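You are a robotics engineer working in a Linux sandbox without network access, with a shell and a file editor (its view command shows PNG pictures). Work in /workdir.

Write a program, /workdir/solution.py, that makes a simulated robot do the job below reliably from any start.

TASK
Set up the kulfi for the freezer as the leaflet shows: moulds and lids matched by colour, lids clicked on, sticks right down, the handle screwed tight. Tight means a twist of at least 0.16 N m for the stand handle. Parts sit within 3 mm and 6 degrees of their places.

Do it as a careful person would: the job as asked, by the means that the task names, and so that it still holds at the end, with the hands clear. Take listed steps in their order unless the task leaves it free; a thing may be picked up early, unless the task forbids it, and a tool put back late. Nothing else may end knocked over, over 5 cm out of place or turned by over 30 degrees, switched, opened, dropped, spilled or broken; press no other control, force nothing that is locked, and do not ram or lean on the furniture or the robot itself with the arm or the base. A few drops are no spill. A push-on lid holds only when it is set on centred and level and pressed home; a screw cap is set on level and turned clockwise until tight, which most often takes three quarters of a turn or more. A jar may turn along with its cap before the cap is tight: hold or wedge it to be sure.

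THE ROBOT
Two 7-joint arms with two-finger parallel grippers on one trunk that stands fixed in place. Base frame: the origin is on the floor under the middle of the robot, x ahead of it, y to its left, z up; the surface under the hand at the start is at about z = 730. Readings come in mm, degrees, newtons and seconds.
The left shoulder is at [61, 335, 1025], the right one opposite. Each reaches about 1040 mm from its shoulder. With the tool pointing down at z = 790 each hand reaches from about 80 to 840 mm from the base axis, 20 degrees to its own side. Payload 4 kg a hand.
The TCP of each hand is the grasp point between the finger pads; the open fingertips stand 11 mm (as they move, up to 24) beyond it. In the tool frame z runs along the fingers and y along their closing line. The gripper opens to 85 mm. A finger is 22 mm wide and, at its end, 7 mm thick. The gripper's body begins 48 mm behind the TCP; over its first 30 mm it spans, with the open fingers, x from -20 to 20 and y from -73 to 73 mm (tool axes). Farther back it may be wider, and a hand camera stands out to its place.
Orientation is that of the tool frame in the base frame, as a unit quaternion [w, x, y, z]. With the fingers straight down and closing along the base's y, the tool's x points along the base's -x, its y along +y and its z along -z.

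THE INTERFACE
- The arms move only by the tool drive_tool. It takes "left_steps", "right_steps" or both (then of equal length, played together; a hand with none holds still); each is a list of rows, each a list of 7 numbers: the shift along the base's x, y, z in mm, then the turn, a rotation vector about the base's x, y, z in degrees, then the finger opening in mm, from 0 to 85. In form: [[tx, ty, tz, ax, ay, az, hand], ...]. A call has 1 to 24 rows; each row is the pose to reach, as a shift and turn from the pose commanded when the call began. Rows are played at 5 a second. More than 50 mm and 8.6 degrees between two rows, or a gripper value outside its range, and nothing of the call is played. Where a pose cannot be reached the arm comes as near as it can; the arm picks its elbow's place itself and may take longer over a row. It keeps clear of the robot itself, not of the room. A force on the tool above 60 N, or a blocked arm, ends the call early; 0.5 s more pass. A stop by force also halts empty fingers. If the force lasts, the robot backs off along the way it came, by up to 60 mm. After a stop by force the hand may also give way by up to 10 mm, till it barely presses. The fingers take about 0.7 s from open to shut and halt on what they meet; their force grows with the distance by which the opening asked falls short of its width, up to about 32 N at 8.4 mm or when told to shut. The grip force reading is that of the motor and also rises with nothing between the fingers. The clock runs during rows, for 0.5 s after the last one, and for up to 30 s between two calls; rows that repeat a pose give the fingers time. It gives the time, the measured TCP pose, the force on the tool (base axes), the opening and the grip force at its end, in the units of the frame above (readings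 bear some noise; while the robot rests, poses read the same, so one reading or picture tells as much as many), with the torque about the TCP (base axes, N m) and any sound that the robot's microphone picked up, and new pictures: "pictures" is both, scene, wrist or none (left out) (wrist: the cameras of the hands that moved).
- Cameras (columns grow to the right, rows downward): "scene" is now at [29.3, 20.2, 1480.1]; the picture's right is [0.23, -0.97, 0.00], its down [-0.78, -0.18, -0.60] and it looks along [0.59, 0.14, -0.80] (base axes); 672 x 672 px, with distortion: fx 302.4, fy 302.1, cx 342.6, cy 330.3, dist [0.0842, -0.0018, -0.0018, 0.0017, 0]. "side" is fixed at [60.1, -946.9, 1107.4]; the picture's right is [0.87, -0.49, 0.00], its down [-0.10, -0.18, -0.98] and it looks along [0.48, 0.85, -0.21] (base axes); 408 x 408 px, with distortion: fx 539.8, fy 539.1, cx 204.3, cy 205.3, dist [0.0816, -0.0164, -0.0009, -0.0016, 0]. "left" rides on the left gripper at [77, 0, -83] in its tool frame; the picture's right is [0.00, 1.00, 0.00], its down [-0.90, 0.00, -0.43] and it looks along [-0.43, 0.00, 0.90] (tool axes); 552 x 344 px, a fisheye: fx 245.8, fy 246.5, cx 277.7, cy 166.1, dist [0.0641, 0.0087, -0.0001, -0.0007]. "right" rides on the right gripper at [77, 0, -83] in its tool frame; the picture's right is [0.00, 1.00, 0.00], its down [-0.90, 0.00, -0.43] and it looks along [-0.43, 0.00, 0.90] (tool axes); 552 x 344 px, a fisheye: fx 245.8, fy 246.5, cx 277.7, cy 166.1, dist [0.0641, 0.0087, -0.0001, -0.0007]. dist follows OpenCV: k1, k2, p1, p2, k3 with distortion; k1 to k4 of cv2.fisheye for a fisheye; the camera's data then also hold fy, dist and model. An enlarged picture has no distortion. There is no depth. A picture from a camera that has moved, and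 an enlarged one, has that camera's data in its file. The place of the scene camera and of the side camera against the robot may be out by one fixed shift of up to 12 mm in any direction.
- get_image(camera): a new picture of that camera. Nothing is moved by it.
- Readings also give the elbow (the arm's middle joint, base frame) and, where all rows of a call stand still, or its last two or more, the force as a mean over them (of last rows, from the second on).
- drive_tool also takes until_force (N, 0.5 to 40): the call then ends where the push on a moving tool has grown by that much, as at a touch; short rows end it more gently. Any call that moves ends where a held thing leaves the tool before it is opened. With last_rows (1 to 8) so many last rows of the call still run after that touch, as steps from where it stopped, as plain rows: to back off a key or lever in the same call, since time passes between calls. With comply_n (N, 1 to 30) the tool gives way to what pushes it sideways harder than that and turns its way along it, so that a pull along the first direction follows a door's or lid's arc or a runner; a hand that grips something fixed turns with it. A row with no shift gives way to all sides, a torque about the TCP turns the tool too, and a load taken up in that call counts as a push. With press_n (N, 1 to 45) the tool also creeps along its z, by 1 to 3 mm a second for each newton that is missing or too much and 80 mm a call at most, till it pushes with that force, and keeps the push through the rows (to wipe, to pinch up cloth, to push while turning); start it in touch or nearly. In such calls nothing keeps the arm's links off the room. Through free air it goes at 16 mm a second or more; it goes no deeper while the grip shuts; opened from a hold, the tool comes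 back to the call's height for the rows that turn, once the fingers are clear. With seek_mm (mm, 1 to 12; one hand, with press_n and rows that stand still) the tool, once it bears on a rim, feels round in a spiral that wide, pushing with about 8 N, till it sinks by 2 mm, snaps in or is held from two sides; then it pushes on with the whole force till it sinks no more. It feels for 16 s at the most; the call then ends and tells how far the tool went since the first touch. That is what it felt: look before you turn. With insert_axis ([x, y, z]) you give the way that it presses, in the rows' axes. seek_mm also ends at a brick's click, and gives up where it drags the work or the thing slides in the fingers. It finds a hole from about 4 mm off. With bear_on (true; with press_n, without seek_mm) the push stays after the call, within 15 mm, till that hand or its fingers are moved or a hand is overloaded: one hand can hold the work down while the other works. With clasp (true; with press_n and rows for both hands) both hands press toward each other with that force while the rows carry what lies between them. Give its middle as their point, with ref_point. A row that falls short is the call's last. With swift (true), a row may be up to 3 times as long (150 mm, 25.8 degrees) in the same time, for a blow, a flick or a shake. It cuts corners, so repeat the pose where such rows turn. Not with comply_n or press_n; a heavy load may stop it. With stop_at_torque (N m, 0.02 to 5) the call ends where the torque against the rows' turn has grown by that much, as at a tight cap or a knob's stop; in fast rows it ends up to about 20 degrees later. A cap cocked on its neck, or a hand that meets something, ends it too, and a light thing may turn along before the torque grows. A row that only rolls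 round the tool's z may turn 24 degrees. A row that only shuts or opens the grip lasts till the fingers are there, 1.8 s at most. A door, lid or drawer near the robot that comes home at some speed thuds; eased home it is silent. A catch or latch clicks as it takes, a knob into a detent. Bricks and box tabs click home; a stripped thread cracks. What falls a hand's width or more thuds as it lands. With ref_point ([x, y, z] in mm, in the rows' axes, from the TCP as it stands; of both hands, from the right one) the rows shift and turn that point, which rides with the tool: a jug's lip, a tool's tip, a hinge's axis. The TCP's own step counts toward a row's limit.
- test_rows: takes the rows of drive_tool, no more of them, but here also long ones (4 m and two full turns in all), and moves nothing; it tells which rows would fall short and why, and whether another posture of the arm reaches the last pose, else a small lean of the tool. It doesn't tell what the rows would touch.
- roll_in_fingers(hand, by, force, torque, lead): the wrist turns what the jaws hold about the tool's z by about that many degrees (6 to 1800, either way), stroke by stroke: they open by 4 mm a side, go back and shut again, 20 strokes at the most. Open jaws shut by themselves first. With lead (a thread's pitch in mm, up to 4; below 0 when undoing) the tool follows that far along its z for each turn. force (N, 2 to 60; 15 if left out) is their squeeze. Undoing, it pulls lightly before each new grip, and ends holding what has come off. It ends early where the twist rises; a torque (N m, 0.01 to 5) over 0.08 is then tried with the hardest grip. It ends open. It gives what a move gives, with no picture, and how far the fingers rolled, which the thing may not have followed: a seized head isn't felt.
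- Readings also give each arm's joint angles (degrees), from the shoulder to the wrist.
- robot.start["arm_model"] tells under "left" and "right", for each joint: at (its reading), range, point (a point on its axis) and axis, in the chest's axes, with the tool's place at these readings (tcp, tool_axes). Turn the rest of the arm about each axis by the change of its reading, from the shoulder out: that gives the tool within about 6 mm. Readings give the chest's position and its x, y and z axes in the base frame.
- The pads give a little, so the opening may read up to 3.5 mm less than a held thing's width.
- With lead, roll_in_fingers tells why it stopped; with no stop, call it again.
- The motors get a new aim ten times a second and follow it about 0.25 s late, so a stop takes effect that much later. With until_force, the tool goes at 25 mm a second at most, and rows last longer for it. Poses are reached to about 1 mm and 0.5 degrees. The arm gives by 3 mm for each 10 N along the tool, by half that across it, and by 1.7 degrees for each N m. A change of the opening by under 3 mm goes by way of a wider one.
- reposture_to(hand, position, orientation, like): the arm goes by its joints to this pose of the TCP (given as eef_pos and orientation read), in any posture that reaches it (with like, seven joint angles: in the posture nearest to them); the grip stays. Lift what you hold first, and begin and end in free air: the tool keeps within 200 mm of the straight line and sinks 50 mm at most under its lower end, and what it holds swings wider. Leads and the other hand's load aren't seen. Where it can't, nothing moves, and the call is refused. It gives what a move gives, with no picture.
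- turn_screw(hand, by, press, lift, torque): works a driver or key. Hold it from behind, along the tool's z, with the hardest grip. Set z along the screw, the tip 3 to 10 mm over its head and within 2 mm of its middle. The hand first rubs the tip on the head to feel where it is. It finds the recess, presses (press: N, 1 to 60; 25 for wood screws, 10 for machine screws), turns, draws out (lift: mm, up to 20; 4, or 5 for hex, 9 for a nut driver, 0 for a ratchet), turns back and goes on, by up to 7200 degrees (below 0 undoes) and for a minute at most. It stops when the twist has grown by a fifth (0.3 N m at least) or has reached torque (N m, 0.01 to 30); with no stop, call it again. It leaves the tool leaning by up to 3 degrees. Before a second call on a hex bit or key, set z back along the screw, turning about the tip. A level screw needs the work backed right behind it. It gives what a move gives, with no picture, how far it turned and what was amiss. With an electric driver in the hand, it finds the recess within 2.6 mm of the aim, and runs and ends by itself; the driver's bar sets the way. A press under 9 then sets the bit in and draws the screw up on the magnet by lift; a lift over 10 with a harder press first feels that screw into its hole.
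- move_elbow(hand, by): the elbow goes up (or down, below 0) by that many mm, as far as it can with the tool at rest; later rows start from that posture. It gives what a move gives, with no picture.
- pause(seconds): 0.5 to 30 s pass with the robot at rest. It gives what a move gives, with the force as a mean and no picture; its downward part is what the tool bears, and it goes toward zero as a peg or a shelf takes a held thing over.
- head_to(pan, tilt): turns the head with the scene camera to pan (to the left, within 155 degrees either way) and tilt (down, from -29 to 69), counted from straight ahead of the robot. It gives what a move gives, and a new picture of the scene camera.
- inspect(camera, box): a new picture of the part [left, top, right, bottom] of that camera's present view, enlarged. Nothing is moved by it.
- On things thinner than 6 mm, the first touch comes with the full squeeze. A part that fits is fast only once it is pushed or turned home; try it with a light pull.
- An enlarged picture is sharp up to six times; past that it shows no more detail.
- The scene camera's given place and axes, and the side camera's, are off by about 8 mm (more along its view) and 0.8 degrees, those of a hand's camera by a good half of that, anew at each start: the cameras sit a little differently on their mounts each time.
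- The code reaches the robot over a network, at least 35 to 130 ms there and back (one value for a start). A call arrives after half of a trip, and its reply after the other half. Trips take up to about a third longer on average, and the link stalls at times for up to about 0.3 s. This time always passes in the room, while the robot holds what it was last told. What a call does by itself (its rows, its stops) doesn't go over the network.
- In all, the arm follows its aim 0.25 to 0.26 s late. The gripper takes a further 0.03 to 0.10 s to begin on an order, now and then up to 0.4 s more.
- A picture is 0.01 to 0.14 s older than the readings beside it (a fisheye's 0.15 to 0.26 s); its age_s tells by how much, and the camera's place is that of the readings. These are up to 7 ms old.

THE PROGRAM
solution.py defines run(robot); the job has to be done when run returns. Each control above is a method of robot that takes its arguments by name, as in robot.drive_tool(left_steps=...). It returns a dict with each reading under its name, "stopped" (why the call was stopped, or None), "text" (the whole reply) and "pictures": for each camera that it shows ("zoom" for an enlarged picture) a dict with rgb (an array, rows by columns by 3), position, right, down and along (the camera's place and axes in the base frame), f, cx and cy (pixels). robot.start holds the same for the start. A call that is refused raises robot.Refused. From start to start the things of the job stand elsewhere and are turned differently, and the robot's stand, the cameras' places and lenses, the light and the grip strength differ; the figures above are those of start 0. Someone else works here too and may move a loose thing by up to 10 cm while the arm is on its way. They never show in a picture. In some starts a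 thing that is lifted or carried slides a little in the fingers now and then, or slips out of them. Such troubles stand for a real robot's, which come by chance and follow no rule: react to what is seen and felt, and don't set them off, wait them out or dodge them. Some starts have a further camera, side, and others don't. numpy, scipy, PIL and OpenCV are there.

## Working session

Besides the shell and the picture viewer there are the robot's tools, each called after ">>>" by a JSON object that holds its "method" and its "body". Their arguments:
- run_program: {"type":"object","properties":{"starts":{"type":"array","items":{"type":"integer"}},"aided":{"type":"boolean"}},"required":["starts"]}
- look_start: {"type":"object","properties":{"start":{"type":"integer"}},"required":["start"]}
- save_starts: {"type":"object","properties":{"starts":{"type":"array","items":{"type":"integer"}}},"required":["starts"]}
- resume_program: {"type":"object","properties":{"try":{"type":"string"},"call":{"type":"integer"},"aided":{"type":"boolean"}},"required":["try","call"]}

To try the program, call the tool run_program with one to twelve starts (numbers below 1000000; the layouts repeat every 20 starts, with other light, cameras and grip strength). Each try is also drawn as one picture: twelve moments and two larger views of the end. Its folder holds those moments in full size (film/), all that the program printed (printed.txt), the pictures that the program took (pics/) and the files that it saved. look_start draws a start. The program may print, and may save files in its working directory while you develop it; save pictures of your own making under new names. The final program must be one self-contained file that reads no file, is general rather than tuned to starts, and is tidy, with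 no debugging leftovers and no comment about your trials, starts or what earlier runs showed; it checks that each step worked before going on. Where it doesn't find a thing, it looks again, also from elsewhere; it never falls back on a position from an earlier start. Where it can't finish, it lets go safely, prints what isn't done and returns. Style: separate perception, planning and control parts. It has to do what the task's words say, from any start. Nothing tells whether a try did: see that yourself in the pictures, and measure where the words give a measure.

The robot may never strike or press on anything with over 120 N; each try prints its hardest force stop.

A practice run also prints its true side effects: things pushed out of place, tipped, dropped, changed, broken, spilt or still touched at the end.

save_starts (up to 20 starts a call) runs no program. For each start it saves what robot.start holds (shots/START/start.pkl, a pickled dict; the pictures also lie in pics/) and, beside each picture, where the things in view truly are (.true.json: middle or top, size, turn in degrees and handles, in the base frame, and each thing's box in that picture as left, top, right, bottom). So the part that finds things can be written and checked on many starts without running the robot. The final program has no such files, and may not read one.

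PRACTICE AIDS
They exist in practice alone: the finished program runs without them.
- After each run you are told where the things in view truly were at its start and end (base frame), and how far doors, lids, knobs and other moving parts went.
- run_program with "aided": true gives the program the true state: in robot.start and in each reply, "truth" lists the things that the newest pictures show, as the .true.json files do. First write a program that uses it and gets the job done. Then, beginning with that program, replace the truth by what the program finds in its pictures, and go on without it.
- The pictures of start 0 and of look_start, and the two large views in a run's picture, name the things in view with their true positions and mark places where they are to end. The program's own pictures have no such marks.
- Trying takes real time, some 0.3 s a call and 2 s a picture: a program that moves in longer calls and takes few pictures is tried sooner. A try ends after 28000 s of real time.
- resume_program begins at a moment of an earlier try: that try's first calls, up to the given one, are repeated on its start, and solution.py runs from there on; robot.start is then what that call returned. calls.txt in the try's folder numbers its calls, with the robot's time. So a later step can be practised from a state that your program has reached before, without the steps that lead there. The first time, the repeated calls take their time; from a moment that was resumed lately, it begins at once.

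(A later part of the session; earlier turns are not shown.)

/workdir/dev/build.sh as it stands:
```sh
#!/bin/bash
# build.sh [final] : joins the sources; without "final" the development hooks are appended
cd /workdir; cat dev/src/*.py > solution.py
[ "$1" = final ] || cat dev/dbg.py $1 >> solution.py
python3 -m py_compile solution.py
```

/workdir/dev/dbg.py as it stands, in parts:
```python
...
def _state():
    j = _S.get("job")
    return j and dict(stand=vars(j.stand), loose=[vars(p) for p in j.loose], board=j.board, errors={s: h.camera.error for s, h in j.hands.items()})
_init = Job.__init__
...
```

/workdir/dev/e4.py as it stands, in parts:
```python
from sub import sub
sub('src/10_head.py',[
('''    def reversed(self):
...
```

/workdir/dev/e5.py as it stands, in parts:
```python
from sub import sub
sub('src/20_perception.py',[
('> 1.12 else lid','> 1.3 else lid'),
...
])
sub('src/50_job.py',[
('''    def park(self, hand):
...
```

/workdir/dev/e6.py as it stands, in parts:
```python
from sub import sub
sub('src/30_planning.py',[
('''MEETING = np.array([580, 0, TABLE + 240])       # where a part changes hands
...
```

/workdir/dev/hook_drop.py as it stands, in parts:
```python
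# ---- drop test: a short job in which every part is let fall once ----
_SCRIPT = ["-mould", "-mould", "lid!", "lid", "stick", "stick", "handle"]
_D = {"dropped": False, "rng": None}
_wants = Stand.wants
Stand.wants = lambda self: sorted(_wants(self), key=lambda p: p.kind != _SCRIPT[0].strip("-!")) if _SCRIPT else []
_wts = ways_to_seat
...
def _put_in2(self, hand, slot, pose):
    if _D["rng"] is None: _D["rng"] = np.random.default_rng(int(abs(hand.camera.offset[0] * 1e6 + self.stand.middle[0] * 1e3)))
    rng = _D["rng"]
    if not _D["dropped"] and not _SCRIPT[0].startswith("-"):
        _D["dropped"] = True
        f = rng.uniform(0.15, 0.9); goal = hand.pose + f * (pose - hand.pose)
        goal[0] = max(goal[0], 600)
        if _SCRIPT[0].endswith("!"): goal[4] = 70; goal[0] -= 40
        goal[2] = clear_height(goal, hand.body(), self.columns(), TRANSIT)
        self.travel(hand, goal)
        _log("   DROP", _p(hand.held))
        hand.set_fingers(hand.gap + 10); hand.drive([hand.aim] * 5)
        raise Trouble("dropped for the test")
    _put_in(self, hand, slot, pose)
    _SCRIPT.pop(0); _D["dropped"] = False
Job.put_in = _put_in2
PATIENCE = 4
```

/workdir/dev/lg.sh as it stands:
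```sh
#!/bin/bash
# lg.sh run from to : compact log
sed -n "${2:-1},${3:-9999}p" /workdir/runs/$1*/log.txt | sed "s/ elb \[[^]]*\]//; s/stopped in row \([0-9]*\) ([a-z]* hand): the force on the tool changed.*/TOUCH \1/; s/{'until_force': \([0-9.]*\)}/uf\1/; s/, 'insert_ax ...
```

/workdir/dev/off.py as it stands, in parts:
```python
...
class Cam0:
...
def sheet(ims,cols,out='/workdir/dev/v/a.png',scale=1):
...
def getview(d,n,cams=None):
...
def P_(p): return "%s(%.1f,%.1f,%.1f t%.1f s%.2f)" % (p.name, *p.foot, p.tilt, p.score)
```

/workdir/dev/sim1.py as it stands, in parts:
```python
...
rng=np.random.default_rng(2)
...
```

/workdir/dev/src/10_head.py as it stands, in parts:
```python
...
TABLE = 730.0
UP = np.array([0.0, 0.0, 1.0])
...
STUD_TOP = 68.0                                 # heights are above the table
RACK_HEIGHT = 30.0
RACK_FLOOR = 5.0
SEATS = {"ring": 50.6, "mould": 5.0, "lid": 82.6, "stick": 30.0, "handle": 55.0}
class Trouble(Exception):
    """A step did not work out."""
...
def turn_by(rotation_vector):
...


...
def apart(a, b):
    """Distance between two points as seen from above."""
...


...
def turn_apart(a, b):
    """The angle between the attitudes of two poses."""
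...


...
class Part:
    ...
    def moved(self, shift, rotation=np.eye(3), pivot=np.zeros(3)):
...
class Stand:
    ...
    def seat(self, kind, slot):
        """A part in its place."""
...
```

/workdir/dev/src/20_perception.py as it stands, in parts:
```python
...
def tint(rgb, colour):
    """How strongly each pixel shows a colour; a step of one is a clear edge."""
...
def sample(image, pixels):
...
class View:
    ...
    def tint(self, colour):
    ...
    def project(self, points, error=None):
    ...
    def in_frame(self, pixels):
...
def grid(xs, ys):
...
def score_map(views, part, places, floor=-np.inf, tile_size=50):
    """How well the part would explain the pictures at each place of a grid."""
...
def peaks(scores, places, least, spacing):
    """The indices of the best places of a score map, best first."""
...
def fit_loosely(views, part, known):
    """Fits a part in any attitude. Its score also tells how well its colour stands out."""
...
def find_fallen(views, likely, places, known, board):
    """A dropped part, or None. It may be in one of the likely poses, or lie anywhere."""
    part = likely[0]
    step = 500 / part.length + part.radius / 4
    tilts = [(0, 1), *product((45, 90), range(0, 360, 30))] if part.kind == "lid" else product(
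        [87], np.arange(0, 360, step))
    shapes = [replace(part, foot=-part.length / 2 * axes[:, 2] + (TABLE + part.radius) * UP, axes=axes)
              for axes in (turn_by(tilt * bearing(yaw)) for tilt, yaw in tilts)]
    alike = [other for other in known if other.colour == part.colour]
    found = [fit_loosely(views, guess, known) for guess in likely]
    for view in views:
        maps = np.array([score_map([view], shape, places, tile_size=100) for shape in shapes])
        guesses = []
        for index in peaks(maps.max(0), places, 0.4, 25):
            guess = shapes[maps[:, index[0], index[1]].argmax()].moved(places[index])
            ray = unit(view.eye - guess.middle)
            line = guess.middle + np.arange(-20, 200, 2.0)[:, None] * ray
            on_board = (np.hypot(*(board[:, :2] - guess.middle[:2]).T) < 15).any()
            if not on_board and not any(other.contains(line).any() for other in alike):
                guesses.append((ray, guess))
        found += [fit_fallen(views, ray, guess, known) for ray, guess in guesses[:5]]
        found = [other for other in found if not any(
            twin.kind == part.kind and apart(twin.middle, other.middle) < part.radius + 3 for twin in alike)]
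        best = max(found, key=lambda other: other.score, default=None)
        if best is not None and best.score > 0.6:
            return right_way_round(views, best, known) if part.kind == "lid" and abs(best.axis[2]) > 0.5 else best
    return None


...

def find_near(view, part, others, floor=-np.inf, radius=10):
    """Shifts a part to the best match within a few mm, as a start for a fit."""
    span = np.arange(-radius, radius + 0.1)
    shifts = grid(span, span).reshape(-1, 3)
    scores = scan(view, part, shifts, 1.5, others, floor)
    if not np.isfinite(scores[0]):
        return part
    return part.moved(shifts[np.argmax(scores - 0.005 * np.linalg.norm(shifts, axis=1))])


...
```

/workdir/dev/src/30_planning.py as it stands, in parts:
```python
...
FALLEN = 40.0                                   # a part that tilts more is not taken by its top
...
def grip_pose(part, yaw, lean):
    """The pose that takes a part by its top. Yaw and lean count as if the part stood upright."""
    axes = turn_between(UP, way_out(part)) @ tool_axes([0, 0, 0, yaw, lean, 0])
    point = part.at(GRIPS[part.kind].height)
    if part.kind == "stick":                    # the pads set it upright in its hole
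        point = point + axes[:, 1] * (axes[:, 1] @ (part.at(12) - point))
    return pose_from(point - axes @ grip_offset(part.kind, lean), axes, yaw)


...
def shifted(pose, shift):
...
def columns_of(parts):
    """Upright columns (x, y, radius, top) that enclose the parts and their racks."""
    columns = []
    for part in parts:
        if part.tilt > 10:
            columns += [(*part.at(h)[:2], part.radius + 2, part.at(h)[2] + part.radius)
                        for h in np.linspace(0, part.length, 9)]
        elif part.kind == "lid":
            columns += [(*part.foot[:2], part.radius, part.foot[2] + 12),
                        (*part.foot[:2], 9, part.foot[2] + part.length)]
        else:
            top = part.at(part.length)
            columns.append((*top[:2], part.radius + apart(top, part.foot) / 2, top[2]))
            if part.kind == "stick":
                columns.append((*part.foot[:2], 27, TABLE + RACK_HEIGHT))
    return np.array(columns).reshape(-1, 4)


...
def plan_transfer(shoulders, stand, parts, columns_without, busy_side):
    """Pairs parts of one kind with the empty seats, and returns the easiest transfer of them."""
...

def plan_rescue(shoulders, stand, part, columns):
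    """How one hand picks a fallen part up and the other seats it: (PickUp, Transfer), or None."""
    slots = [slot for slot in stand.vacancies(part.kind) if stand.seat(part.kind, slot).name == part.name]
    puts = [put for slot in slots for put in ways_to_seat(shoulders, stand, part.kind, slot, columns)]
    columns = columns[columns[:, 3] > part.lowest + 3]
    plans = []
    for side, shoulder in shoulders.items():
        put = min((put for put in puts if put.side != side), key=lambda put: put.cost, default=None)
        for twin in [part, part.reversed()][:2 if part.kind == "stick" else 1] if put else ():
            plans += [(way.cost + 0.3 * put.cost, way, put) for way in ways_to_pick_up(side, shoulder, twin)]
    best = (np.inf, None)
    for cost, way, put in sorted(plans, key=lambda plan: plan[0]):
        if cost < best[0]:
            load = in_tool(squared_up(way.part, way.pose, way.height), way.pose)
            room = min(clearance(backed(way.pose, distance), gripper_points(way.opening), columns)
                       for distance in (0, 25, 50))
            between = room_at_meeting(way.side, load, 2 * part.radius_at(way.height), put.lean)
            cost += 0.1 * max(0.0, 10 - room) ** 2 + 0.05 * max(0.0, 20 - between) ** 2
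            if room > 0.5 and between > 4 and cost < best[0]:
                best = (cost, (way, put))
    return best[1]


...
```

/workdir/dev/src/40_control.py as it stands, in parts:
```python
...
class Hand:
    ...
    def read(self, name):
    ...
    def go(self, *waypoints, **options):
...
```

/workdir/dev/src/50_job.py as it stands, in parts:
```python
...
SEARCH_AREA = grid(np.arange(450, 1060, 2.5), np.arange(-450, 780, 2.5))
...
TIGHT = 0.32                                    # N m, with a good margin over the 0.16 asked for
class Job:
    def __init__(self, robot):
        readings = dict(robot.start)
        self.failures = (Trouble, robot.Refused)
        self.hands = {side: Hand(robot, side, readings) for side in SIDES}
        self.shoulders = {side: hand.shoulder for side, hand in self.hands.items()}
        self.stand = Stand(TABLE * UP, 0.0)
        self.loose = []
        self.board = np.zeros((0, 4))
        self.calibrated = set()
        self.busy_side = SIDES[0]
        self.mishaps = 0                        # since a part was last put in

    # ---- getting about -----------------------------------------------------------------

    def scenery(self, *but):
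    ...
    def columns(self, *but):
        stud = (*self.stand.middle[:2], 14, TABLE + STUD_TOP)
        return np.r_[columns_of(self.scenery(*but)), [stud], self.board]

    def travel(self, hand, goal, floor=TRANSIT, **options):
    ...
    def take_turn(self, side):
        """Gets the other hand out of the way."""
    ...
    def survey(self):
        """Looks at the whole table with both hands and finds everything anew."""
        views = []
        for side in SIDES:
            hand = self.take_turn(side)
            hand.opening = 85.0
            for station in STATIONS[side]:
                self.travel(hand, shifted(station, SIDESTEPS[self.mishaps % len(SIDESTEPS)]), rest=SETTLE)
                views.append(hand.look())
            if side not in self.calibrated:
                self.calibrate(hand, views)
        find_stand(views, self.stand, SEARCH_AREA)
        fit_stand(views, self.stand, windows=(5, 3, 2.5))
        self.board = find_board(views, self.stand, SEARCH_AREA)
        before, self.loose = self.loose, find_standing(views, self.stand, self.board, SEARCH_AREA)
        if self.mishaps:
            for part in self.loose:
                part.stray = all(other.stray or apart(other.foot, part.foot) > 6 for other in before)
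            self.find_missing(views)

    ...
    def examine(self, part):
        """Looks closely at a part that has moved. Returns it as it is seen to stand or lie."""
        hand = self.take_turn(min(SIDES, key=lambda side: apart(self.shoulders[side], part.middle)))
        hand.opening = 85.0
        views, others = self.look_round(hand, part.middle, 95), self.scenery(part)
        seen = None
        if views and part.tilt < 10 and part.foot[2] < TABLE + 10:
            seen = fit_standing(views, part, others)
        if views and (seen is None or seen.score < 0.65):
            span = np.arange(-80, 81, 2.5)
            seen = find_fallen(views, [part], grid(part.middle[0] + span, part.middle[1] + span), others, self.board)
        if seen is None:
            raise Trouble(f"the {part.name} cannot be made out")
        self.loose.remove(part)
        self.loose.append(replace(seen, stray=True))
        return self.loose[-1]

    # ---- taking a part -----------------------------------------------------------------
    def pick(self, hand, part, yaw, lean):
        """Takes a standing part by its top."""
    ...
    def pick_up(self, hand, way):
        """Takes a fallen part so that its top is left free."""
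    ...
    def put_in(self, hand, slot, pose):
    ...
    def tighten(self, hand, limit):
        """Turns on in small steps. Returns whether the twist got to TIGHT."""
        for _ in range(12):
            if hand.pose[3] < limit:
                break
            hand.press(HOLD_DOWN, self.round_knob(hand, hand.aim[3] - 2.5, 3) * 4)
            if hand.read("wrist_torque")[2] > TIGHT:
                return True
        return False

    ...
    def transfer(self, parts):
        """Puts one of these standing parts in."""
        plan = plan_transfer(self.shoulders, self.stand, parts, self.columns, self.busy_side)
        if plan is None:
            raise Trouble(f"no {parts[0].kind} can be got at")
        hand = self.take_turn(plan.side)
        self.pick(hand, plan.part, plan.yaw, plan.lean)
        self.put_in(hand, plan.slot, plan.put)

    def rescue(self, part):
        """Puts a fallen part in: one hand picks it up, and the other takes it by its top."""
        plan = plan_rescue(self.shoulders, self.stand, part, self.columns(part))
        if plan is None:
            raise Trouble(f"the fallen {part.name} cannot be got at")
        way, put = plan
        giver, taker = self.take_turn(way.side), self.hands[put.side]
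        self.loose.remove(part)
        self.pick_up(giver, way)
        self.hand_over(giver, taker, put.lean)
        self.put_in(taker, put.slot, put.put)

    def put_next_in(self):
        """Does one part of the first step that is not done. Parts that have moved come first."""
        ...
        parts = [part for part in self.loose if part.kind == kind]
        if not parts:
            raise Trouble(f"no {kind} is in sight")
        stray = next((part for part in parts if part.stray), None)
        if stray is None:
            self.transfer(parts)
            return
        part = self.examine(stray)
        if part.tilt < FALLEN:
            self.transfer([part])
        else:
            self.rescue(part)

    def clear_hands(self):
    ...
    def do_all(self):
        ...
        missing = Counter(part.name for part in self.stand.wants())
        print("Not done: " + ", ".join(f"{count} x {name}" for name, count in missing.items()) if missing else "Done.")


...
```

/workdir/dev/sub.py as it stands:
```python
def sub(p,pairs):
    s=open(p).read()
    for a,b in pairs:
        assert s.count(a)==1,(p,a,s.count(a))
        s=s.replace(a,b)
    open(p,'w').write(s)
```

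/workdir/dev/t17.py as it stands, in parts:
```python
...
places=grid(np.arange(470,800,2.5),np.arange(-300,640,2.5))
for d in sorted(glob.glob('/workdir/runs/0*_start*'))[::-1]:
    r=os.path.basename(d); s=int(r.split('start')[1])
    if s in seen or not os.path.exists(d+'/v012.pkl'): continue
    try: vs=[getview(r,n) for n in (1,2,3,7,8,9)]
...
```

View /workdir/dev/v/a.png

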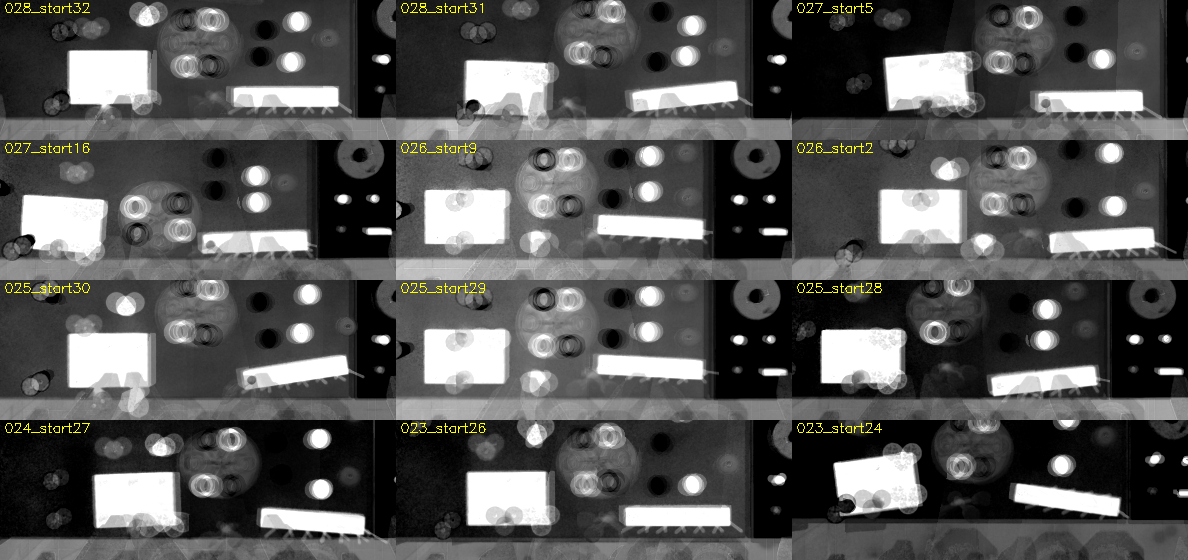

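```bash
cd /workdir/dev; cat > /tmp/p.py <<'EOF'
from sub import sub
sub('src/10_head.py',[("""RACK_HEIGHT = 30.0
""","""RACKS = ((130.0, 200.0), (47.0, 260.0))         # for the moulds; for the sticks and the handle
RACK_HEIGHT = 30.0
""")])
sub('src/20_perception.py',[('''def find_near(''','''def find_racks(views, places):
    """The wooden racks, as upright columns: the brownest rectangles of their sizes."""
    wood, seen = np.zeros((2, *places.shape[:2]), np.float32)
    for view in views:
        pixels = view.project(places + (TABLE + RACK_HEIGHT) * UP)
        wood += view.in_frame(pixels) * np.clip(sample(view.tint("orange"), pixels), 0, 1)
        seen += view.in_frame(pixels)
    wood /= np.maximum(seen, 1)
    span = (places[1, 0, 0] - places[0, 0, 0]) * np.arange(-64, 65)
    columns = []
    for half in np.array(RACKS) / 2:
        best = (0.0, None, None)
        for axes in (turn_by(yaw * UP) for yaw in range(0, 180, 2)):
            outside = (np.abs(grid(span, span) @ axes)[..., :2] - half).max(-1)
            inner, outer = (outside <= 0) & (outside > -12), (outside > 0) & (outside < 12)
            contrast = cv2.filter2D(wood, -1, inner / inner.sum() - outer / outer.sum())
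            if contrast.max() > best[0]:
                best = (contrast.max(), places[np.unravel_index(contrast.argmax(), contrast.shape)], axes)
        if best[0] > 0.25:
            cells = grid(*(np.linspace(12 - h, h - 12, int(h / 9.5)) for h in half)).reshape(-1, 3)
            columns += [(x, y, 15, TABLE + RACK_HEIGHT) for x, y, _ in best[1] + cells @ best[2].T]
    return np.array(columns).reshape(-1, 4)


def find_near(''')])
EOF
PYTHONPATH=. python3 /tmp/p.py; cat > t18.py <<'EOF'
src=open('off.py').read(); exec(src)
import os
ims=[]; seen=set()
places=grid(np.arange(450,1060,2.5),np.arange(-450,780,2.5))
for d in sorted(glob.glob('/workdir/runs/0*_start*'))[::-1]:
    r=os.path.basename(d); s=int(r.split('start')[1])
    if s in seen or not os.path.exists(d+'/v012.pkl'): continue
    try:
        vs=[getview(r,14)]; e=vs[0].k['job']['errors']; cams={}
        for k in e: cams[k]=Cam0(); cams[k].error=e[k]
        vs=[getview(r,n,cams) for n in (1,2,3,7,8,9)]
    except Exception as ex: continue
    seen.add(s); cols=[]; t=time.time(); c=find_racks(vs,places); t=time.time()-t
    pl=places[:120,40:440]
    for v in vs:
        px=v.project(pl+(TABLE+30)*UP); cols.append(np.where(v.in_frame(px)[...,None],sample(v.rgb,px),np.nan))
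    im=np.nan_to_num(np.nanmedian(cols,0))[...,::-1].astype(np.uint8).copy()
    m=(np.hypot(pl[...,None,0]-c[:,0],pl[...,None,1]-c[:,1])<c[:,2]).any(-1).astype(np.uint8)
    cv2.drawContours(im,cv2.findContours(m,1,1)[0],-1,(255,255,0),1)
    im=im[::-1,::-1].copy(); cv2.putText(im,r+' %d %.1fs'%(len(c),t),(4,12),0,0.45,(0,255,255)); ims.append(im)
sheet(ims[:15],3)
EOF
python3 -W ignore t18.py 2>&1 | tail -15
```

```text
(no output)
```

View /workdir/dev/v/a.png

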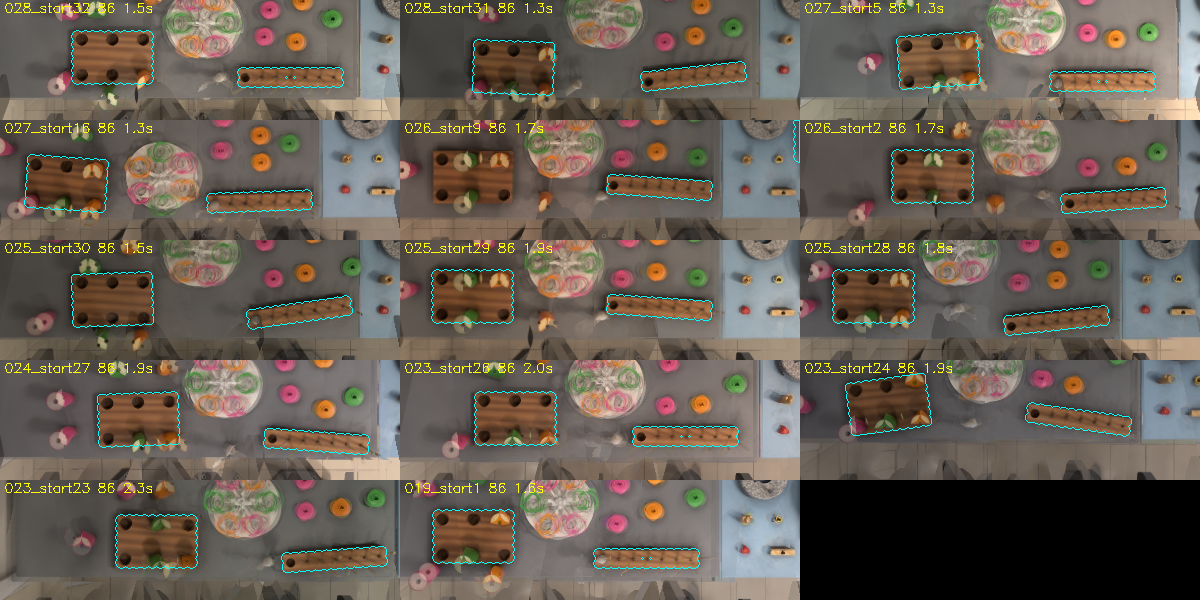

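```bash
cd /workdir/dev; cat > /tmp/p.py <<'EOF'
from sub import sub
sub('src/20_perception.py',[('def find_racks(views, places):','def find_racks(views, stand, places):'),
('''    wood /= np.maximum(seen, 1)
''','''    wood *= (np.linalg.norm((places - stand.middle)[..., :2], axis=-1) < 600) / (seen + 0.2)
'''),
('''outer / outer.sum())
''','''outer / outer.sum())
            contrast -= 0.0004 * np.linalg.norm((places - stand.middle)[..., :2], axis=-1)
'''),
("if best[0] > 0.25:","if best[0] > 0.1:")])
sub('src/20_perception.py',[('''    wood *= (np.linalg.norm((places - stand.middle)[..., :2], axis=-1) < 600) / (seen + 0.2)
''','''    wood /= seen + 0.2
    remoteness = np.linalg.norm((places - stand.middle)[..., :2], axis=-1) / 2000
'''),('''outer / outer.sum())
            contrast -= 0.0004 * np.linalg.norm((places - stand.middle)[..., :2], axis=-1)
''','''outer / outer.sum()) - remoteness
''')])
sub('src/30_planning.py',[('''that enclose the parts and their racks."""''','''that enclose the parts."""'''),
('''            if part.kind == "stick":
                columns.append((*part.foot[:2], 27, TABLE + RACK_HEIGHT))
''',''),
('''def plan_rescue(shoulders, stand, part, columns):
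    """How one hand picks a fallen part up and the other seats it: (PickUp, Transfer), or None."""
''','''def plan_rescue(shoulders, stand, part, columns, tried):
    """How one hand picks a fallen part up and the other seats it: (PickUp, Transfer), or None.

    Grips like the poses that were already tried come last.
    """
'''),
('''            if room > 0.5 and between > 4 and cost < best[0]:
''','''            cost += 6 * sum(apart(pose, way.pose) < 12 and turn_apart(pose, way.pose) < 25 for pose in tried)
            if room > 0.5 and between > 4 and cost < best[0]:
''')])
sub('src/50_job.py',[('''        self.board = np.zeros((0, 4))
''','''        self.board = self.racks = np.zeros((0, 4))
'''),
('''        self.mishaps = 0                        # since a part was last put in
''','''        self.mishaps = 0                        # since a part was last put in
        self.tried = []                         # the grips on fallen parts
'''),
("[stud], self.board]","[stud], self.board, self.racks]"),
('''        before, self.loose = self''','''        self.racks = find_racks(views, self.stand, SEARCH_AREA)
        before, self.loose = self'''),
('''        """Puts one of these standing parts in."""
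        plan = plan_transfer(self.shoulders, self.stand, parts, self.columns, self.busy_side)
        if plan is None:
            raise Trouble(f"no {parts[0].kind} can be got at")
        hand = self.take_turn(plan.side)
        self.pick(hand, plan.part, plan.yaw, plan.lean)
        self.put_in(hand, plan.slot, plan.put)
''','''        """Puts one of these standing parts in. Returns whether there was a way."""
        plan = plan_transfer(self.shoulders, self.stand, parts, self.columns, self.busy_side)
        if plan is None:
            return False
        hand = self.take_turn(plan.side)
        self.pick(hand, plan.part, plan.yaw, plan.lean)
        self.put_in(hand, plan.slot, plan.put)
        return True
'''),
('''        """Puts a fallen part in: one hand picks it up, and the other takes it by its top."""
        plan = plan_rescue(self.shoulders, self.stand, part, self.columns(part))
        if plan is None:
            raise Trouble(f"the fallen {part.name} cannot be got at")
''','''        """Puts a fallen part in, with both hands. Returns whether there was a way."""
        plan = plan_rescue(self.shoulders, self.stand, part, self.columns(part), self.tried)
        if plan is None:
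            return False
'''),
('''        self.loose.remove(part)
        self.pick_up(giver, way)
''','''        self.loose.remove(part)
        self.tried.append(way.pose)
        self.pick_up(giver, way)
'''),
('''        self.put_in(taker, put.slot, put.put)
''','''        self.put_in(taker, put.slot, put.put)
        return True
'''),
('''        if not parts:
            raise Trouble(f"no {kind} is in sight")
        stray = next((part for part in parts if part.stray), None)
        if stray is None:
            self.transfer(parts)
            return
        part = self.examine(stray)
        if part.tilt < FALLEN:
            self.transfer([part])
        else:
            self.rescue(part)
''','''        for part in map(self.examine, [part for part in parts if part.stray]):
            if self.transfer([part]) if part.tilt < FALLEN else self.rescue(part):
                return
        standing = [part for part in parts if not part.stray]
        if not standing or not self.transfer(standing):
            raise Trouble(f"no {kind} can be got at" if parts else f"no {kind} is in sight")
''')])
EOF
PYTHONPATH=. python3 /tmp/p.py; sed -i 's/c=find_racks(vs,places)/c=find_racks(vs,getview(r,14).stand,places)/' t18.py; python3 -W ignore t18.py
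```

```text
(no output)
```

View /workdir/dev/v/a.png

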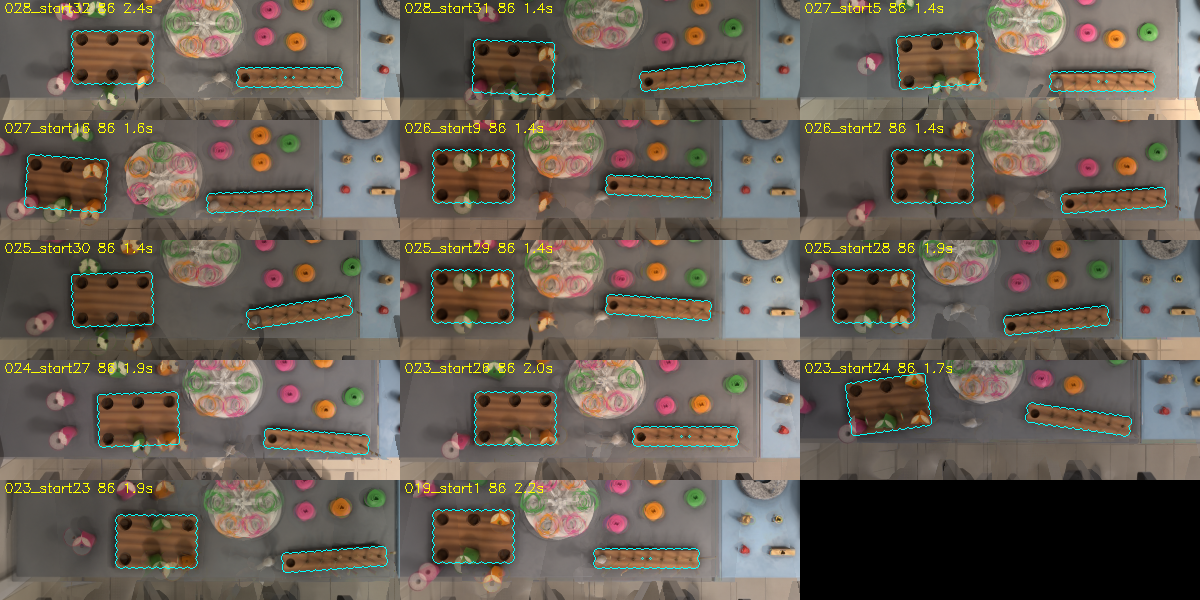

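```bash
cd /workdir/dev; cat > /tmp/p.py <<'EOF'
from sub import sub
sub('src/50_job.py',[('''            if hand.read("wrist_torque")[2] > TIGHT:
''','''            self.twist = hand.read("wrist_torque")[2]
            if self.twist > TIGHT:
'''),
('''        self.tried = []  ''','''        self.twist = 0.0                        # that the handle has taken, in N m
        self.tried = []  '''),
('''        print("Not done: " + ", ".join(f"{count} x {name}" for name, count in missing.items()) if missing else "Done.")
''','''        if missing:
            print("Not done:", ", ".join(f"{count} x {name}" for name, count in missing.items()))
        else:
            print(f"Done. The handle is tightened to {self.twist:.2f} N m.")
''')])
sub('hook_drop.py',[('''["-mould", "-mould", "lid!", "lid", "stick", "stick", "handle"]''','''["mould@", "mould@", "-lid", "-lid", "stick@", "stick@", "handle@"]'''),
('strip("-!")','strip("-!@")'),
('''        self.travel(hand, goal)
''','''        if _SCRIPT[0].endswith("@"):
            goal = shifted(hand.aim, np.r_[rng.uniform(0, 14), rng.uniform(-14, 14), rng.uniform(3, 40)]); hand.go(goal)
        else: self.travel(hand, goal)
'''),
('PATIENCE = 4','''PATIENCE = 4
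_pt = plan_transfer
def plan_transfer(sh, stand, parts, *a):
    racked = [p for p in parts if p.kind == "mould" and p.foot[2] > 732.5]
    return _pt(sh, stand, racked or parts, *a)''')])
sub('dbg.py',[('board=j.board,','board=j.board, racks=j.racks,')])
EOF
PYTHONPATH=. python3 /tmp/p.py; ./build.sh && python3 sim1.py 2>&1 | tail -2; ./build.sh dev/hook_drop.py
```

```text
Done. The handle is tightened to 0.50 N m.
257 1882
```

>>> {"method": "run_program", "body": {"starts": [9,11], "aided": true}}

```text
start 9: the program ran to its end; ended at 861 s after 322 calls; force stops 0; side effects: kulfi mould3 on the floor; picture: runs/029_start9/film.png
truly, at the start (base frame, mm): kulfi stand middle [690.0, 240.0, 764.0], turned -90.0 degrees; green kulfi mould middle [650.0, 468.0, 779.0], turned -90.0 degrees; kulfi stick middle [585.0, 71.0, 798.0], turned -93.0 degrees; orange kulfi mould middle [554.0, 285.0, 774.0], turned 29.0 degrees; kulfi stick middle [583.0, 35.0, 798.0], turned -93.0 degrees; pink kulfi mould middle [625.0, 623.0, 774.0], turned -9.0 degrees; kulfi stick middle [581.0, -1.0, 798.0], turned -93.0 degrees; green kulfi mould middle [560.0, 468.0, 779.0], turned -90.0 degrees; kulfi stick middle [580.0, -37.0, 798.0], turned -93.0 degrees; orange kulfi mould middle [650.0, 390.0, 779.0], turned -90.0 degrees; kulfi stick middle [578.0, -73.0, 798.0], turned -93.0 degrees; pink kulfi mould middle [741.0, 427.0, 774.0], turned -114.0 degrees; kulfi stick middle [576.0, -109.0, 798.0], turned -93.0 degrees; green mould lid middle [654.0, -93.0, 739.0], turned -109.0 degrees; orange mould lid middle [670.0, 12.0, 739.0], turned -66.0 degrees; pink mould lid middle [757.0, 78.0, 739.0], turned 16.0 degrees
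truly, at the end (base frame, mm): kulfi stand middle [690.0, 239.0, 764.0], turned -90.0 degrees; green kulfi mould middle [666.0, 457.0, 796.0], turned -97.0 degrees; kulfi stick middle [585.0, 70.0, 798.0], turned -93.0 degrees; orange kulfi mould middle [635.0, 269.0, 779.0], turned 29.0 degrees; kulfi stick middle [583.0, 34.0, 798.0], turned -93.0 degrees; pink kulfi mould middle [625.0, 623.0, 774.0], turned -9.0 degrees; kulfi stick middle [581.0, -2.0, 798.0], turned -93.0 degrees; green kulfi mould middle [681.0, 361.0, 17.0], turned -64.0 degrees; kulfi stick middle [579.0, -38.0, 798.0], turned -93.0 degrees; orange kulfi mould middle [744.0, 208.0, 779.0], turned -107.0 degrees; kulfi stick middle [635.0, 270.0, 822.0], turned 4.0 degrees; pink kulfi mould middle [741.0, 427.0, 774.0], turned -114.0 degrees; kulfi stick middle [744.0, 208.0, 822.0], turned 2.0 degrees; green mould lid middle [654.0, -93.0, 739.0], turned -109.0 degrees; orange mould lid middle [744.0, 208.0, 823.0], turned -49.0 degrees; pink mould lid middle [757.0, 78.0, 739.0], turned 16.0 degrees
Mishap: dropped for the test
Mishap: dropped for the test
Mishap: dropped for the test
Mishap: dropped for the test
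Mishap: dropped for the test
Done. The handle is tightened to 0.46 N m.

start 11: the program ran to its end; ended at 831 s after 297 calls; force stops 0; side effects: kulfi mould2 on the floor; kulfi handle on the floor; picture: runs/029_start11/film.png
truly, at the start (base frame, mm): kulfi stand middle [715.0, 136.0, 764.0], turned -99.0 degrees; green kulfi mould middle [761.0, 325.0, 774.0], turned -143.0 degrees; kulfi stick middle [551.0, -15.0, 798.0], turned -84.0 degrees; orange kulfi mould middle [529.0, 289.0, 779.0], turned -92.0 degrees; kulfi stick middle [554.0, -51.0, 798.0], turned -84.0 degrees; pink kulfi mould middle [534.0, 445.0, 779.0], turned -92.0 degrees; kulfi stick middle [558.0, -87.0, 798.0], turned -84.0 degrees; green kulfi mould middle [531.0, 367.0, 779.0], turned -92.0 degrees; kulfi stick middle [562.0, -123.0, 798.0], turned -84.0 degrees; orange kulfi mould middle [619.0, 286.0, 779.0], turned -92.0 degrees; kulfi stick middle [566.0, -158.0, 798.0], turned -84.0 degrees; pink kulfi mould middle [710.0, 419.0, 774.0], turned 122.0 degrees; kulfi stick middle [570.0, -194.0, 798.0], turned -84.0 degrees; green mould lid middle [679.0, -185.0, 739.0], turned -100.0 degrees; orange mould lid middle [659.0, -89.0, 739.0], turned 174.0 degrees; pink mould lid middle [774.0, -18.0, 739.0], turned 167.0 degrees
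truly, at the end (base frame, mm): kulfi stand middle [715.0, 136.0, 764.0], turned -99.0 degrees; green kulfi mould middle [761.0, 325.0, 774.0], turned -143.0 degrees; kulfi stick middle [666.0, 176.0, 822.0], turned 147.0 degrees; orange kulfi mould middle [666.0, 176.0, 779.0], turned -91.0 degrees; kulfi stick middle [725.0, 197.0, 822.0], turned 169.0 degrees; pink kulfi mould middle [309.0, 346.0, 17.0], turned -68.0 degrees; kulfi stick middle [557.0, -88.0, 798.0], turned -83.0 degrees; green kulfi mould middle [725.0, 198.0, 779.0], turned -87.0 degrees; kulfi stick middle [561.0, -124.0, 798.0], turned -83.0 degrees; orange kulfi mould middle [624.0, 317.0, 769.0], turned -22.0 degrees; kulfi stick middle [566.0, -159.0, 798.0], turned -83.0 degrees; pink kulfi mould middle [710.0, 419.0, 774.0], turned 122.0 degrees; kulfi stick middle [570.0, -195.0, 798.0], turned -83.0 degrees; green mould lid middle [725.0, 198.0, 823.0], turned -61.0 degrees; orange mould lid middle [666.0, 176.0, 823.0], turned -165.0 degrees; pink mould lid middle [774.0, -18.0, 739.0], turned 167.0 degrees
Mishap: dropped for the test
Mishap: dropped for the test
Mishap: dropped for the test
Mishap: dropped for the test
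Mishap: dropped for the test
Mishap: no handle is in sight
Mishap: no handle is in sight
Mishap: no handle is in sight
Not done: 1 x handle, 2 x pink mould, 1 x green mould, 1 x orange mould, 2 x pink lid, 1 x green lid, 1 x orange lid, 4 x stick
```

```bash
cd /workdir/dev; for s in 9 11; do echo == $s; W=330 ./lg.sh 029_start$s | grep -A4 "DROP" | grep "DROP\|TRUTH"; W=200 ./lg.sh 029_start$s | grep "FALLEN\|RESCUE\|<< examine\|>> pick "; done
```

```text
== 9
 112.9 DROP green mould(573.2,472.6,793.5 t0.1 s0.68)
 112.9 TRUTH call 37 green mould(493,468,763 y-89 t92)
 113.9 TRUTH call 38 green mould(681,365,17 y14 t85)
 210.3 DROP green mould(665.2,457.1,786.2 t0.2 s0.71)
 210.3 TRUTH call 74 green mould(666,457,796 y-97 t0)
 359.2 DROP stick(578.2,-76.0,773.6 t1.9 s0.96)
 359.2 TRUTH call 135 stick(612,-118,796 y-115 t55)
 360.2 TRUTH call 136 stick(639,-127,733 y24 t90)
 507.9 DROP stick(577.7,-102.7,780.4 t3.5 s0.97)
 507.9 TRUTH call 191 stick(641,-155,740 y-141 t90)
 508.9 TRUTH call 192 stick(642,-153,733 y-141 t90)
 661.1 DROP handle(561.2,157.4,803.3 t0.2 s0.84)
 102.6 >> pick left green mould(558.8,468.7,732.6 t0.0 s0.83) 14.968145220028067 15
 139.2 FALLEN [15, 16, 14, 19, 18, 17] None 70 s
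 172.7 >> pick left orange mould(649.4,389.9,734.9 t0.0 s0.84) 5.342190213926002 15
 196.8 >> pick left green mould(649.5,468.1,732.3 t0.0 s0.91) 12.70399314384008 15
 236.9 FALLEN [24, 25, 23, 28, 27, 26] None 74 s
 236.9 FALLEN [24, 25, 23, 28, 27, 26] None 60 s
 270.4 >> pick left orange mould(552.5,285.2,729.5 t0.0 s0.91) -5.698314424283129 15
 292.5 >> pick left orange lid(669.5,11.2,730.2 t0.0 s0.96) -27.8429092085264 10
 319.0 >> pick left orange lid(763.1,7.3,730.3 t0.0 s0.95) -24.87395966080873 20
 343.8 >> pick left stick(575.7,-71.9,734.9 t2.0 s0.79) -58.098254222909986 10
 386.8 FALLEN [37, 38, 36, 41, 40, 39] ('stick(613.0,-71.6,733.0 t89.3 s0.82)', array([ 638.6, -128.6, 733.8]), array([ 0.41, -0.91, 0.01])) 79 s
 429.1 FALLEN [42, 43, 44] ('stick(613.1,-71.3,730.1 t88.7 s0.92)', array([ 638.8, -128.3, 731.5]), array([ 0.41, -0.91, 0.02])) 11 s
 429.1 << examine stick(613.1,-71.3,730.1 t88.7 s0.92) mid [ 638.81 -128.29 731.47] axis [ 0.41 -0.91 0.02]
 429.1 RESCUE ('right', 'h', 40, 'open', 21, array([ 649.4, -151.7, 752.6, -65.7, -8.7, 0. ]), 'cost', np.float64(2.5), 'axis(tool)', array([-0.98, 0. , 0.17]), 'slot', 4, 'lean', 10) 4 s
 494.1 >> pick left stick(574.2,-107.1,735.8 t3.2 s0.84) -40.508917769208374 15
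 536.0 FALLEN [51, 52, 50, 55, 54, 53] ('stick(671.8,-191.0,734.7 t90.6 s0.75)', array([ 632.1, -142.7, 734. ]), array([-0.64, 0.77, -0.01])) 74 s
 578.8 FALLEN [56, 57, 58] ('stick(602.3,-105.7,731.1 t89.3 s0.94)', array([ 641.7, -154.2, 731.8]), array([ 0.63, -0.78, 0.01])) 11 s
 578.8 << examine stick(602.3,-105.7,731.1 t89.3 s0.94) mid [ 641.72 -154.17 731.84] axis [ 0.63 -0.78 0.01]
 578.8 RESCUE ('right', 'h', 55, 'open', 21, array([ 639.3, -151.2, 753.7, 129.1, 9.3, -0. ]), 'cost', np.float64(2.5), 'axis(tool)', array([-0.98, -0. , -0.17]), 'slot', 1, 'lean', 15) 4 s
 651.6 >> pick left handle(557.7,145.5,729.8 t0.2 s0.88) -20.69495701195326 5
 732.5 << examine handle(562.0,157.1,731.0 t0.4 s0.88) mid [561.93 157.44 789.96] axis [-0. 0.01 1. ]
 732.5 >> pick left handle(562.0,157.1,731.0 t0.4 s0.88) -19.37670199169898 5
== 11
 109.8 DROP pink mould(541.2,446.8,800.8 t0.1 s0.69)
 109.8 TRUTH call 36 pink mould(224,442,55 y-54 t119)
 110.8 TRUTH call 37 pink mould(302,367,17 y-61 t85)
 204.3 DROP orange mould(620.6,277.8,779.2 t0.2 s0.70)
 204.3 TRUTH call 72 orange mould(624,317,769 y-25 t85)
 370.8 DROP stick(550.8,-25.4,789.9 t1.4 s0.99)
 370.8 TRUTH call 138 stick(614,-48,768 y-106 t83)
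 371.8 TRUTH call 139 stick(628,-46,733 y-117 t90)
 519.3 DROP stick(553.1,-56.1,780.3 t2.5 s1.00)
 519.3 TRUTH call 195 stick(614,-96,751 y-148 t105)
 520.3 TRUTH call 196 stick(617,-87,733 y-141 t90)
 661.0 DROP handle(541.2,194.9,783.2 t0.3 s0.90)
 662.0 TRUTH call 250 pink mould(309,346,17 y-68 t85)
 99.5 >> pick left pink mould(533.3,445.3,734.3 t0.0 s0.83) 33.107971639530255 15
 136.2 FALLEN [16, 19, 15, 18, 14, 17] None 65 s
 169.7 >> pick left green mould(530.1,367.4,733.6 t0.0 s0.87) -16.08588004162524 15
 191.9 >> pick left orange mould(617.8,286.1,735.0 t0.0 s0.85) -5.047938921660853 15
 231.0 FALLEN [25, 28, 24, 27, 23, 26] ('orange mould(621.6,272.5,765.4 t84.8 s0.85)', array([623.6, 316.3, 769.5]), array([0.05, 0.99, 0.09])) 23 s
 231.0 FALLEN [25, 28, 24, 27, 23, 26] None 61 s
 276.9 FALLEN [29, 30, 31] ('orange mould(621.9,272.8,764.5 t83.9 s0.77)', array([624. , 316.5, 769.2]), array([0.05, 0.99, 0.11])) 2 s
 276.9 << examine orange mould(621.9,272.8,764.5 t83.9 s0.77) mid [623.97 316.49 769.21] axis [0.05 0.99 0.11]
 276.9 RESCUE None 2 s
 276.9 >> pick left orange mould(527.8,289.0,734.9 t0.0 s0.82) -15.657205518513997 15
 306.5 >> pick left orange lid(658.7,-89.5,730.4 t0.0 s0.95) -35.39970502809649 15
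 332.8 >> pick left green lid(680.0,-186.4,730.2 t0.0 s0.95) -50.12009277659136 25
 357.0 >> pick left stick(547.3,-14.2,735.1 t2.7 s0.69) -55.69851152266191 10
 398.7 FALLEN [41, 44, 40, 43, 39, 42] ('stick(682.8,-75.6,734.3 t90.2 s0.89)', array([627.2, -47.1, 734.1]), array([-0.89, 0.46, -0. ])) 60 s
 441.4 FALLEN [45, 46, 47] ('stick(683.8,-75.3,732.1 t90.1 s0.93)', array([628.1, -46.9, 731.9]), array([-0.89, 0.45, -0. ])) 9 s
 441.4 << examine stick(683.8,-75.3,732.1 t90.1 s0.93) mid [628.14 -46.9 731.95] axis [-0.89 0.45 -0. ]
 441.4 RESCUE ('right', 'h', 25, 'open', 21, array([661.5, -63.9, 752.9, -27. , 0.1, 0. ]), 'cost', np.float64(3.8), 'axis(tool)', array([-1., 0., -0.]), 'slot', 1, 'lean', 10) 5 s
 505.6 >> pick left stick(551.2,-51.1,734.8 t2.7 s0.81) -48.241166745860426 10
 547.7 FALLEN [55, 58, 54, 57, 53, 56] ('stick(655.7,-136.8,735.0 t90.4 s0.89)', array([616.4, -88.3, 734.5]), array([-0.63, 0.78, -0.01])) 50 s
 590.3 FALLEN [59, 60, 61] ('stick(577.1,-39.2,732.9 t90.2 s0.94)', array([616.6, -87.7, 732.7]), array([ 0.63, -0.78, -0. ])) 9 s
 590.3 << examine stick(577.1,-39.2,732.9 t90.2 s0.94) mid [616.58 -87.74 732.74] axis [ 0.63 -0.78 -0. ]
 590.3 RESCUE ('right', 'h', 40, 'open', 21, array([ 633.3, -108.3, 755.2, -50.9, -10.2, 0. ]), 'cost', np.float64(3.1), 'axis(tool)', array([-0.98, 0. , 0.17]), 'slot', 0, 'lean', 10) 4 s
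 650.8 >> pick left handle(535.8,203.3,729.5 t0.1 s0.83) -15.535620704256988 10
 687.4 FALLEN [69, 72, 68, 71, 67, 70] None 134 s
 742.0 FALLEN [78, 75, 77, 74, 76, 73] None 122 s
 797.1 FALLEN [81, 80, 84, 79, 83, 82] None 125 s
```

```bash
cd /workdir/dev; cat > /tmp/p.py <<'EOF'
from sub import sub
sub('src/10_head.py',[("""RACKS = ((130.0, 200.0), (47.0, 260.0))         # for the moulds; for the sticks and the handle
RACK_HEIGHT = 30.0
""","""RACKS = {"mould": (130, 200, 22), "stick": (47, 260, 30)}       # width, length and height
RACK_HEIGHT = RACKS["stick"][2]
""")])
sub('src/20_perception.py',[("""    for half in np.array(RACKS) / 2:
        best = (0.0, None, None)
""","""    for *size, height in RACKS.values():
        half, best = np.array(size) / 2, (0.0, None, None)
"""),("(x, y, 15, TABLE + RACK_HEIGHT)","(x, y, 15, TABLE + height)"),
("""    found = [fit_loosely(views, guess, known) for guess in likely]
""","""    perched = Part(part.kind, part.colour, (TABLE + RACKS["mould"][2]) * UP)
    perches = peaks(score_map(views, perched, places), places, 0.4, 25)[:4]
    found = [fit_loosely(views, guess, known) for guess in (*likely, *(perched.moved(places[i]) for i in perches))]
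""")])
EOF
PYTHONPATH=. python3 /tmp/p.py
cat > t19.py <<'EOF'
exec(open('off.py').read())
sh={'left':np.array([61,335,1025.]),'right':np.array([61,-335,1025.])}
class J(Job):
    def __init__(s): pass
run='029_start9'
vs=[getview(run,n) for n in range(23,29)]; v=getview(run,29); j=J(); j.stand=v.stand; j.loose=v.loose; j.board=v.k['job']['board']
like=[j.stand.seat('mould',0)]; t=time.time()
p=find_fallen(sorted(vs,key=lambda w:apart(w.pose,j.stand.middle)),like,SEARCH_AREA,j.scenery(),j.board); print(p and (P_(p),p.middle),time.time()-t)
run='029_start11'
vs=[getview(run,n) for n in range(23,29)]; v=getview(run,32); j.stand=v.stand; j.loose=v.loose; j.board=v.k['job']['board']; j.racks=find_racks(vs,j.stand,SEARCH_AREA)
p=[q for q in j.loose if q.tilt>40][0]; print(P_(p),p.lowest)
r=plan_rescue(sh,j.stand,p,j.columns(p),[]); print(r and (r[0].side,r[0].height,r[0].pose,r[0].cost))
EOF
python3 t19.py; W=200 ./lg.sh 028_start31 38 52; W=200 ./lg.sh 025_start30 | grep -n "HELD.*stick" | head -12
```

```text
('green mould(665.3,458.1,750.3 t0.2 s0.88)', array([665.28, 457.92, 794.28])) 10.890537023544312
orange mould(621.9,272.8,764.5 t83.9 s0.77) 751.8950597837444
('left', 40, array([623.63, 309.4 , 779.6 , -92.75, -16.12,   0.  ]), np.float64(0.6778188327035692))
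 106.4 LOOK 13
 106.4 fit [13] green mould(761.4,326.1,728.7 t0.0 s0.66) moved [0.4 0.2 1. ] axis [0. 0.]
 106.4 >> grasp left green mould(761.4,326.1,728.7 t0.0 s0.66) -0.7782868003207642 15
 109.2 drive l 7 uf6 -> [760.7 325.8 817.9 -0.6 14.9 -0. ] miss [-0.3 0.3 0.6] gap 58.2 F [-0.7 -0.2 0.5] Tz -0.03
 110.5 drive l 1 -> [760.7 325.8 818.3 -1. 14.9 -0.1] miss [-0.2 0.2 0.1] gap 39.9 F [ 0.8 0.4 -0.4] Tz 0.02
 110.5 << grasp 
 110.5 TRUTH call 34 green mould(760,327,810 y-143 t0)
 112.3 drive l 6 -> [760.1 326.8 854.6 -0.9 14.9 -0.1] miss [ 0.4 -0.8 -1.2] gap 39.9 F [ 0.5 -0.4 -1.5] Tz 0.02
 112.3 << pick 
 112.3 >> put_in left 0 [723.9 199.2 824.9 -11.6 15. -0. ]
 112.3 >> sight left 0 [723.9 199.2 824.9 -11.6 15. -0. ]
 112.3 TRUTH call 35 green mould(781,304,747 y-144 t85)
 114.6 drive l 13 -> [705.2 239.3 964.3 -8.8 15.3 -0.1] miss [-25.1 -31.1 -16.7] gap 0.0 F [ 0.3 -3.1 0.1] Tz 0.07 heard: thud stopped in row 9 (left hand): the held thing left the tool
 114.6 !! sight Trouble the green mould slipped out of the left hand
 114.6 !! put_in Trouble the green mould slipped out of the left hand
377: 425.4 HELD 39 stick(653.3,127.1,857.2 t0.6 s0.69) foot off (tool) [ 1.5 -0. 0.3] turn [ 0. 0.8 -0. ]
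393: 435.8 HELD 41 stick(654.4,125.3,858.4 t1.8 s0.66) foot off (tool) [3.9 0.8 0.7] turn [-0.4 2. -0.1]
400: 439.0 HELD 43 stick(651.3,127.2,858.5 t0.2 s0.66) foot off (tool) [-0.4 -0.4 -0.1] turn [ 0.2 -0.2 0. ]
413: 449.0 HELD 45 stick(654.0,125.7,858.0 t1.7 s0.70) foot off (tool) [ 3.9 -0. 0.5] turn [ 0. 2. -0.]
428: 456.2 HELD 47 stick(647.9,128.0,857.7 t1.3 s0.55) foot off (tool) [-3.1 -0.4 -0.4] turn [ 0.2 -1.6 0. ]
488: 569.7 HELD 56 stick(658.6,189.0,857.6 t0.3 s0.59) foot off (tool) [-0.8 0. -0.1] turn [-0. -0.4 0. ]
518: 595.7 HELD 59 stick(715.9,212.1,858.3 t0.5 s0.55) foot off (tool) [-1.2 0. -0.3] turn [-0. -0.6 0. ]
549: 621.9 HELD 62 stick(700.5,88.5,858.4 t0.7 s0.72) foot off (tool) [-1.1 -0. -0.4] turn [-0. -0.6 0. ]
579: 647.0 HELD 65 stick(767.1,176.1,858.1 t0.9 s0.62) foot off (tool) [-1.1 -1.1 -0.5] turn [ 0.5 -0.6 0.2]
609: 672.4 HELD 68 stick(757.2,115.1,856.6 t1.5 s0.45) foot off (tool) [-2.1 -1.4 -1.1] turn [ 0.6 -1.2 0.3]
639: 697.5 HELD 71 stick(649.3,128.7,859.0 t1.3 s0.42) foot off (tool) [-1.7 -1.4 -1. ] turn [ 0.6 -1. 0.3]
```

```bash
cd /workdir/dev; ./build.sh
```

```text
(no output)
```

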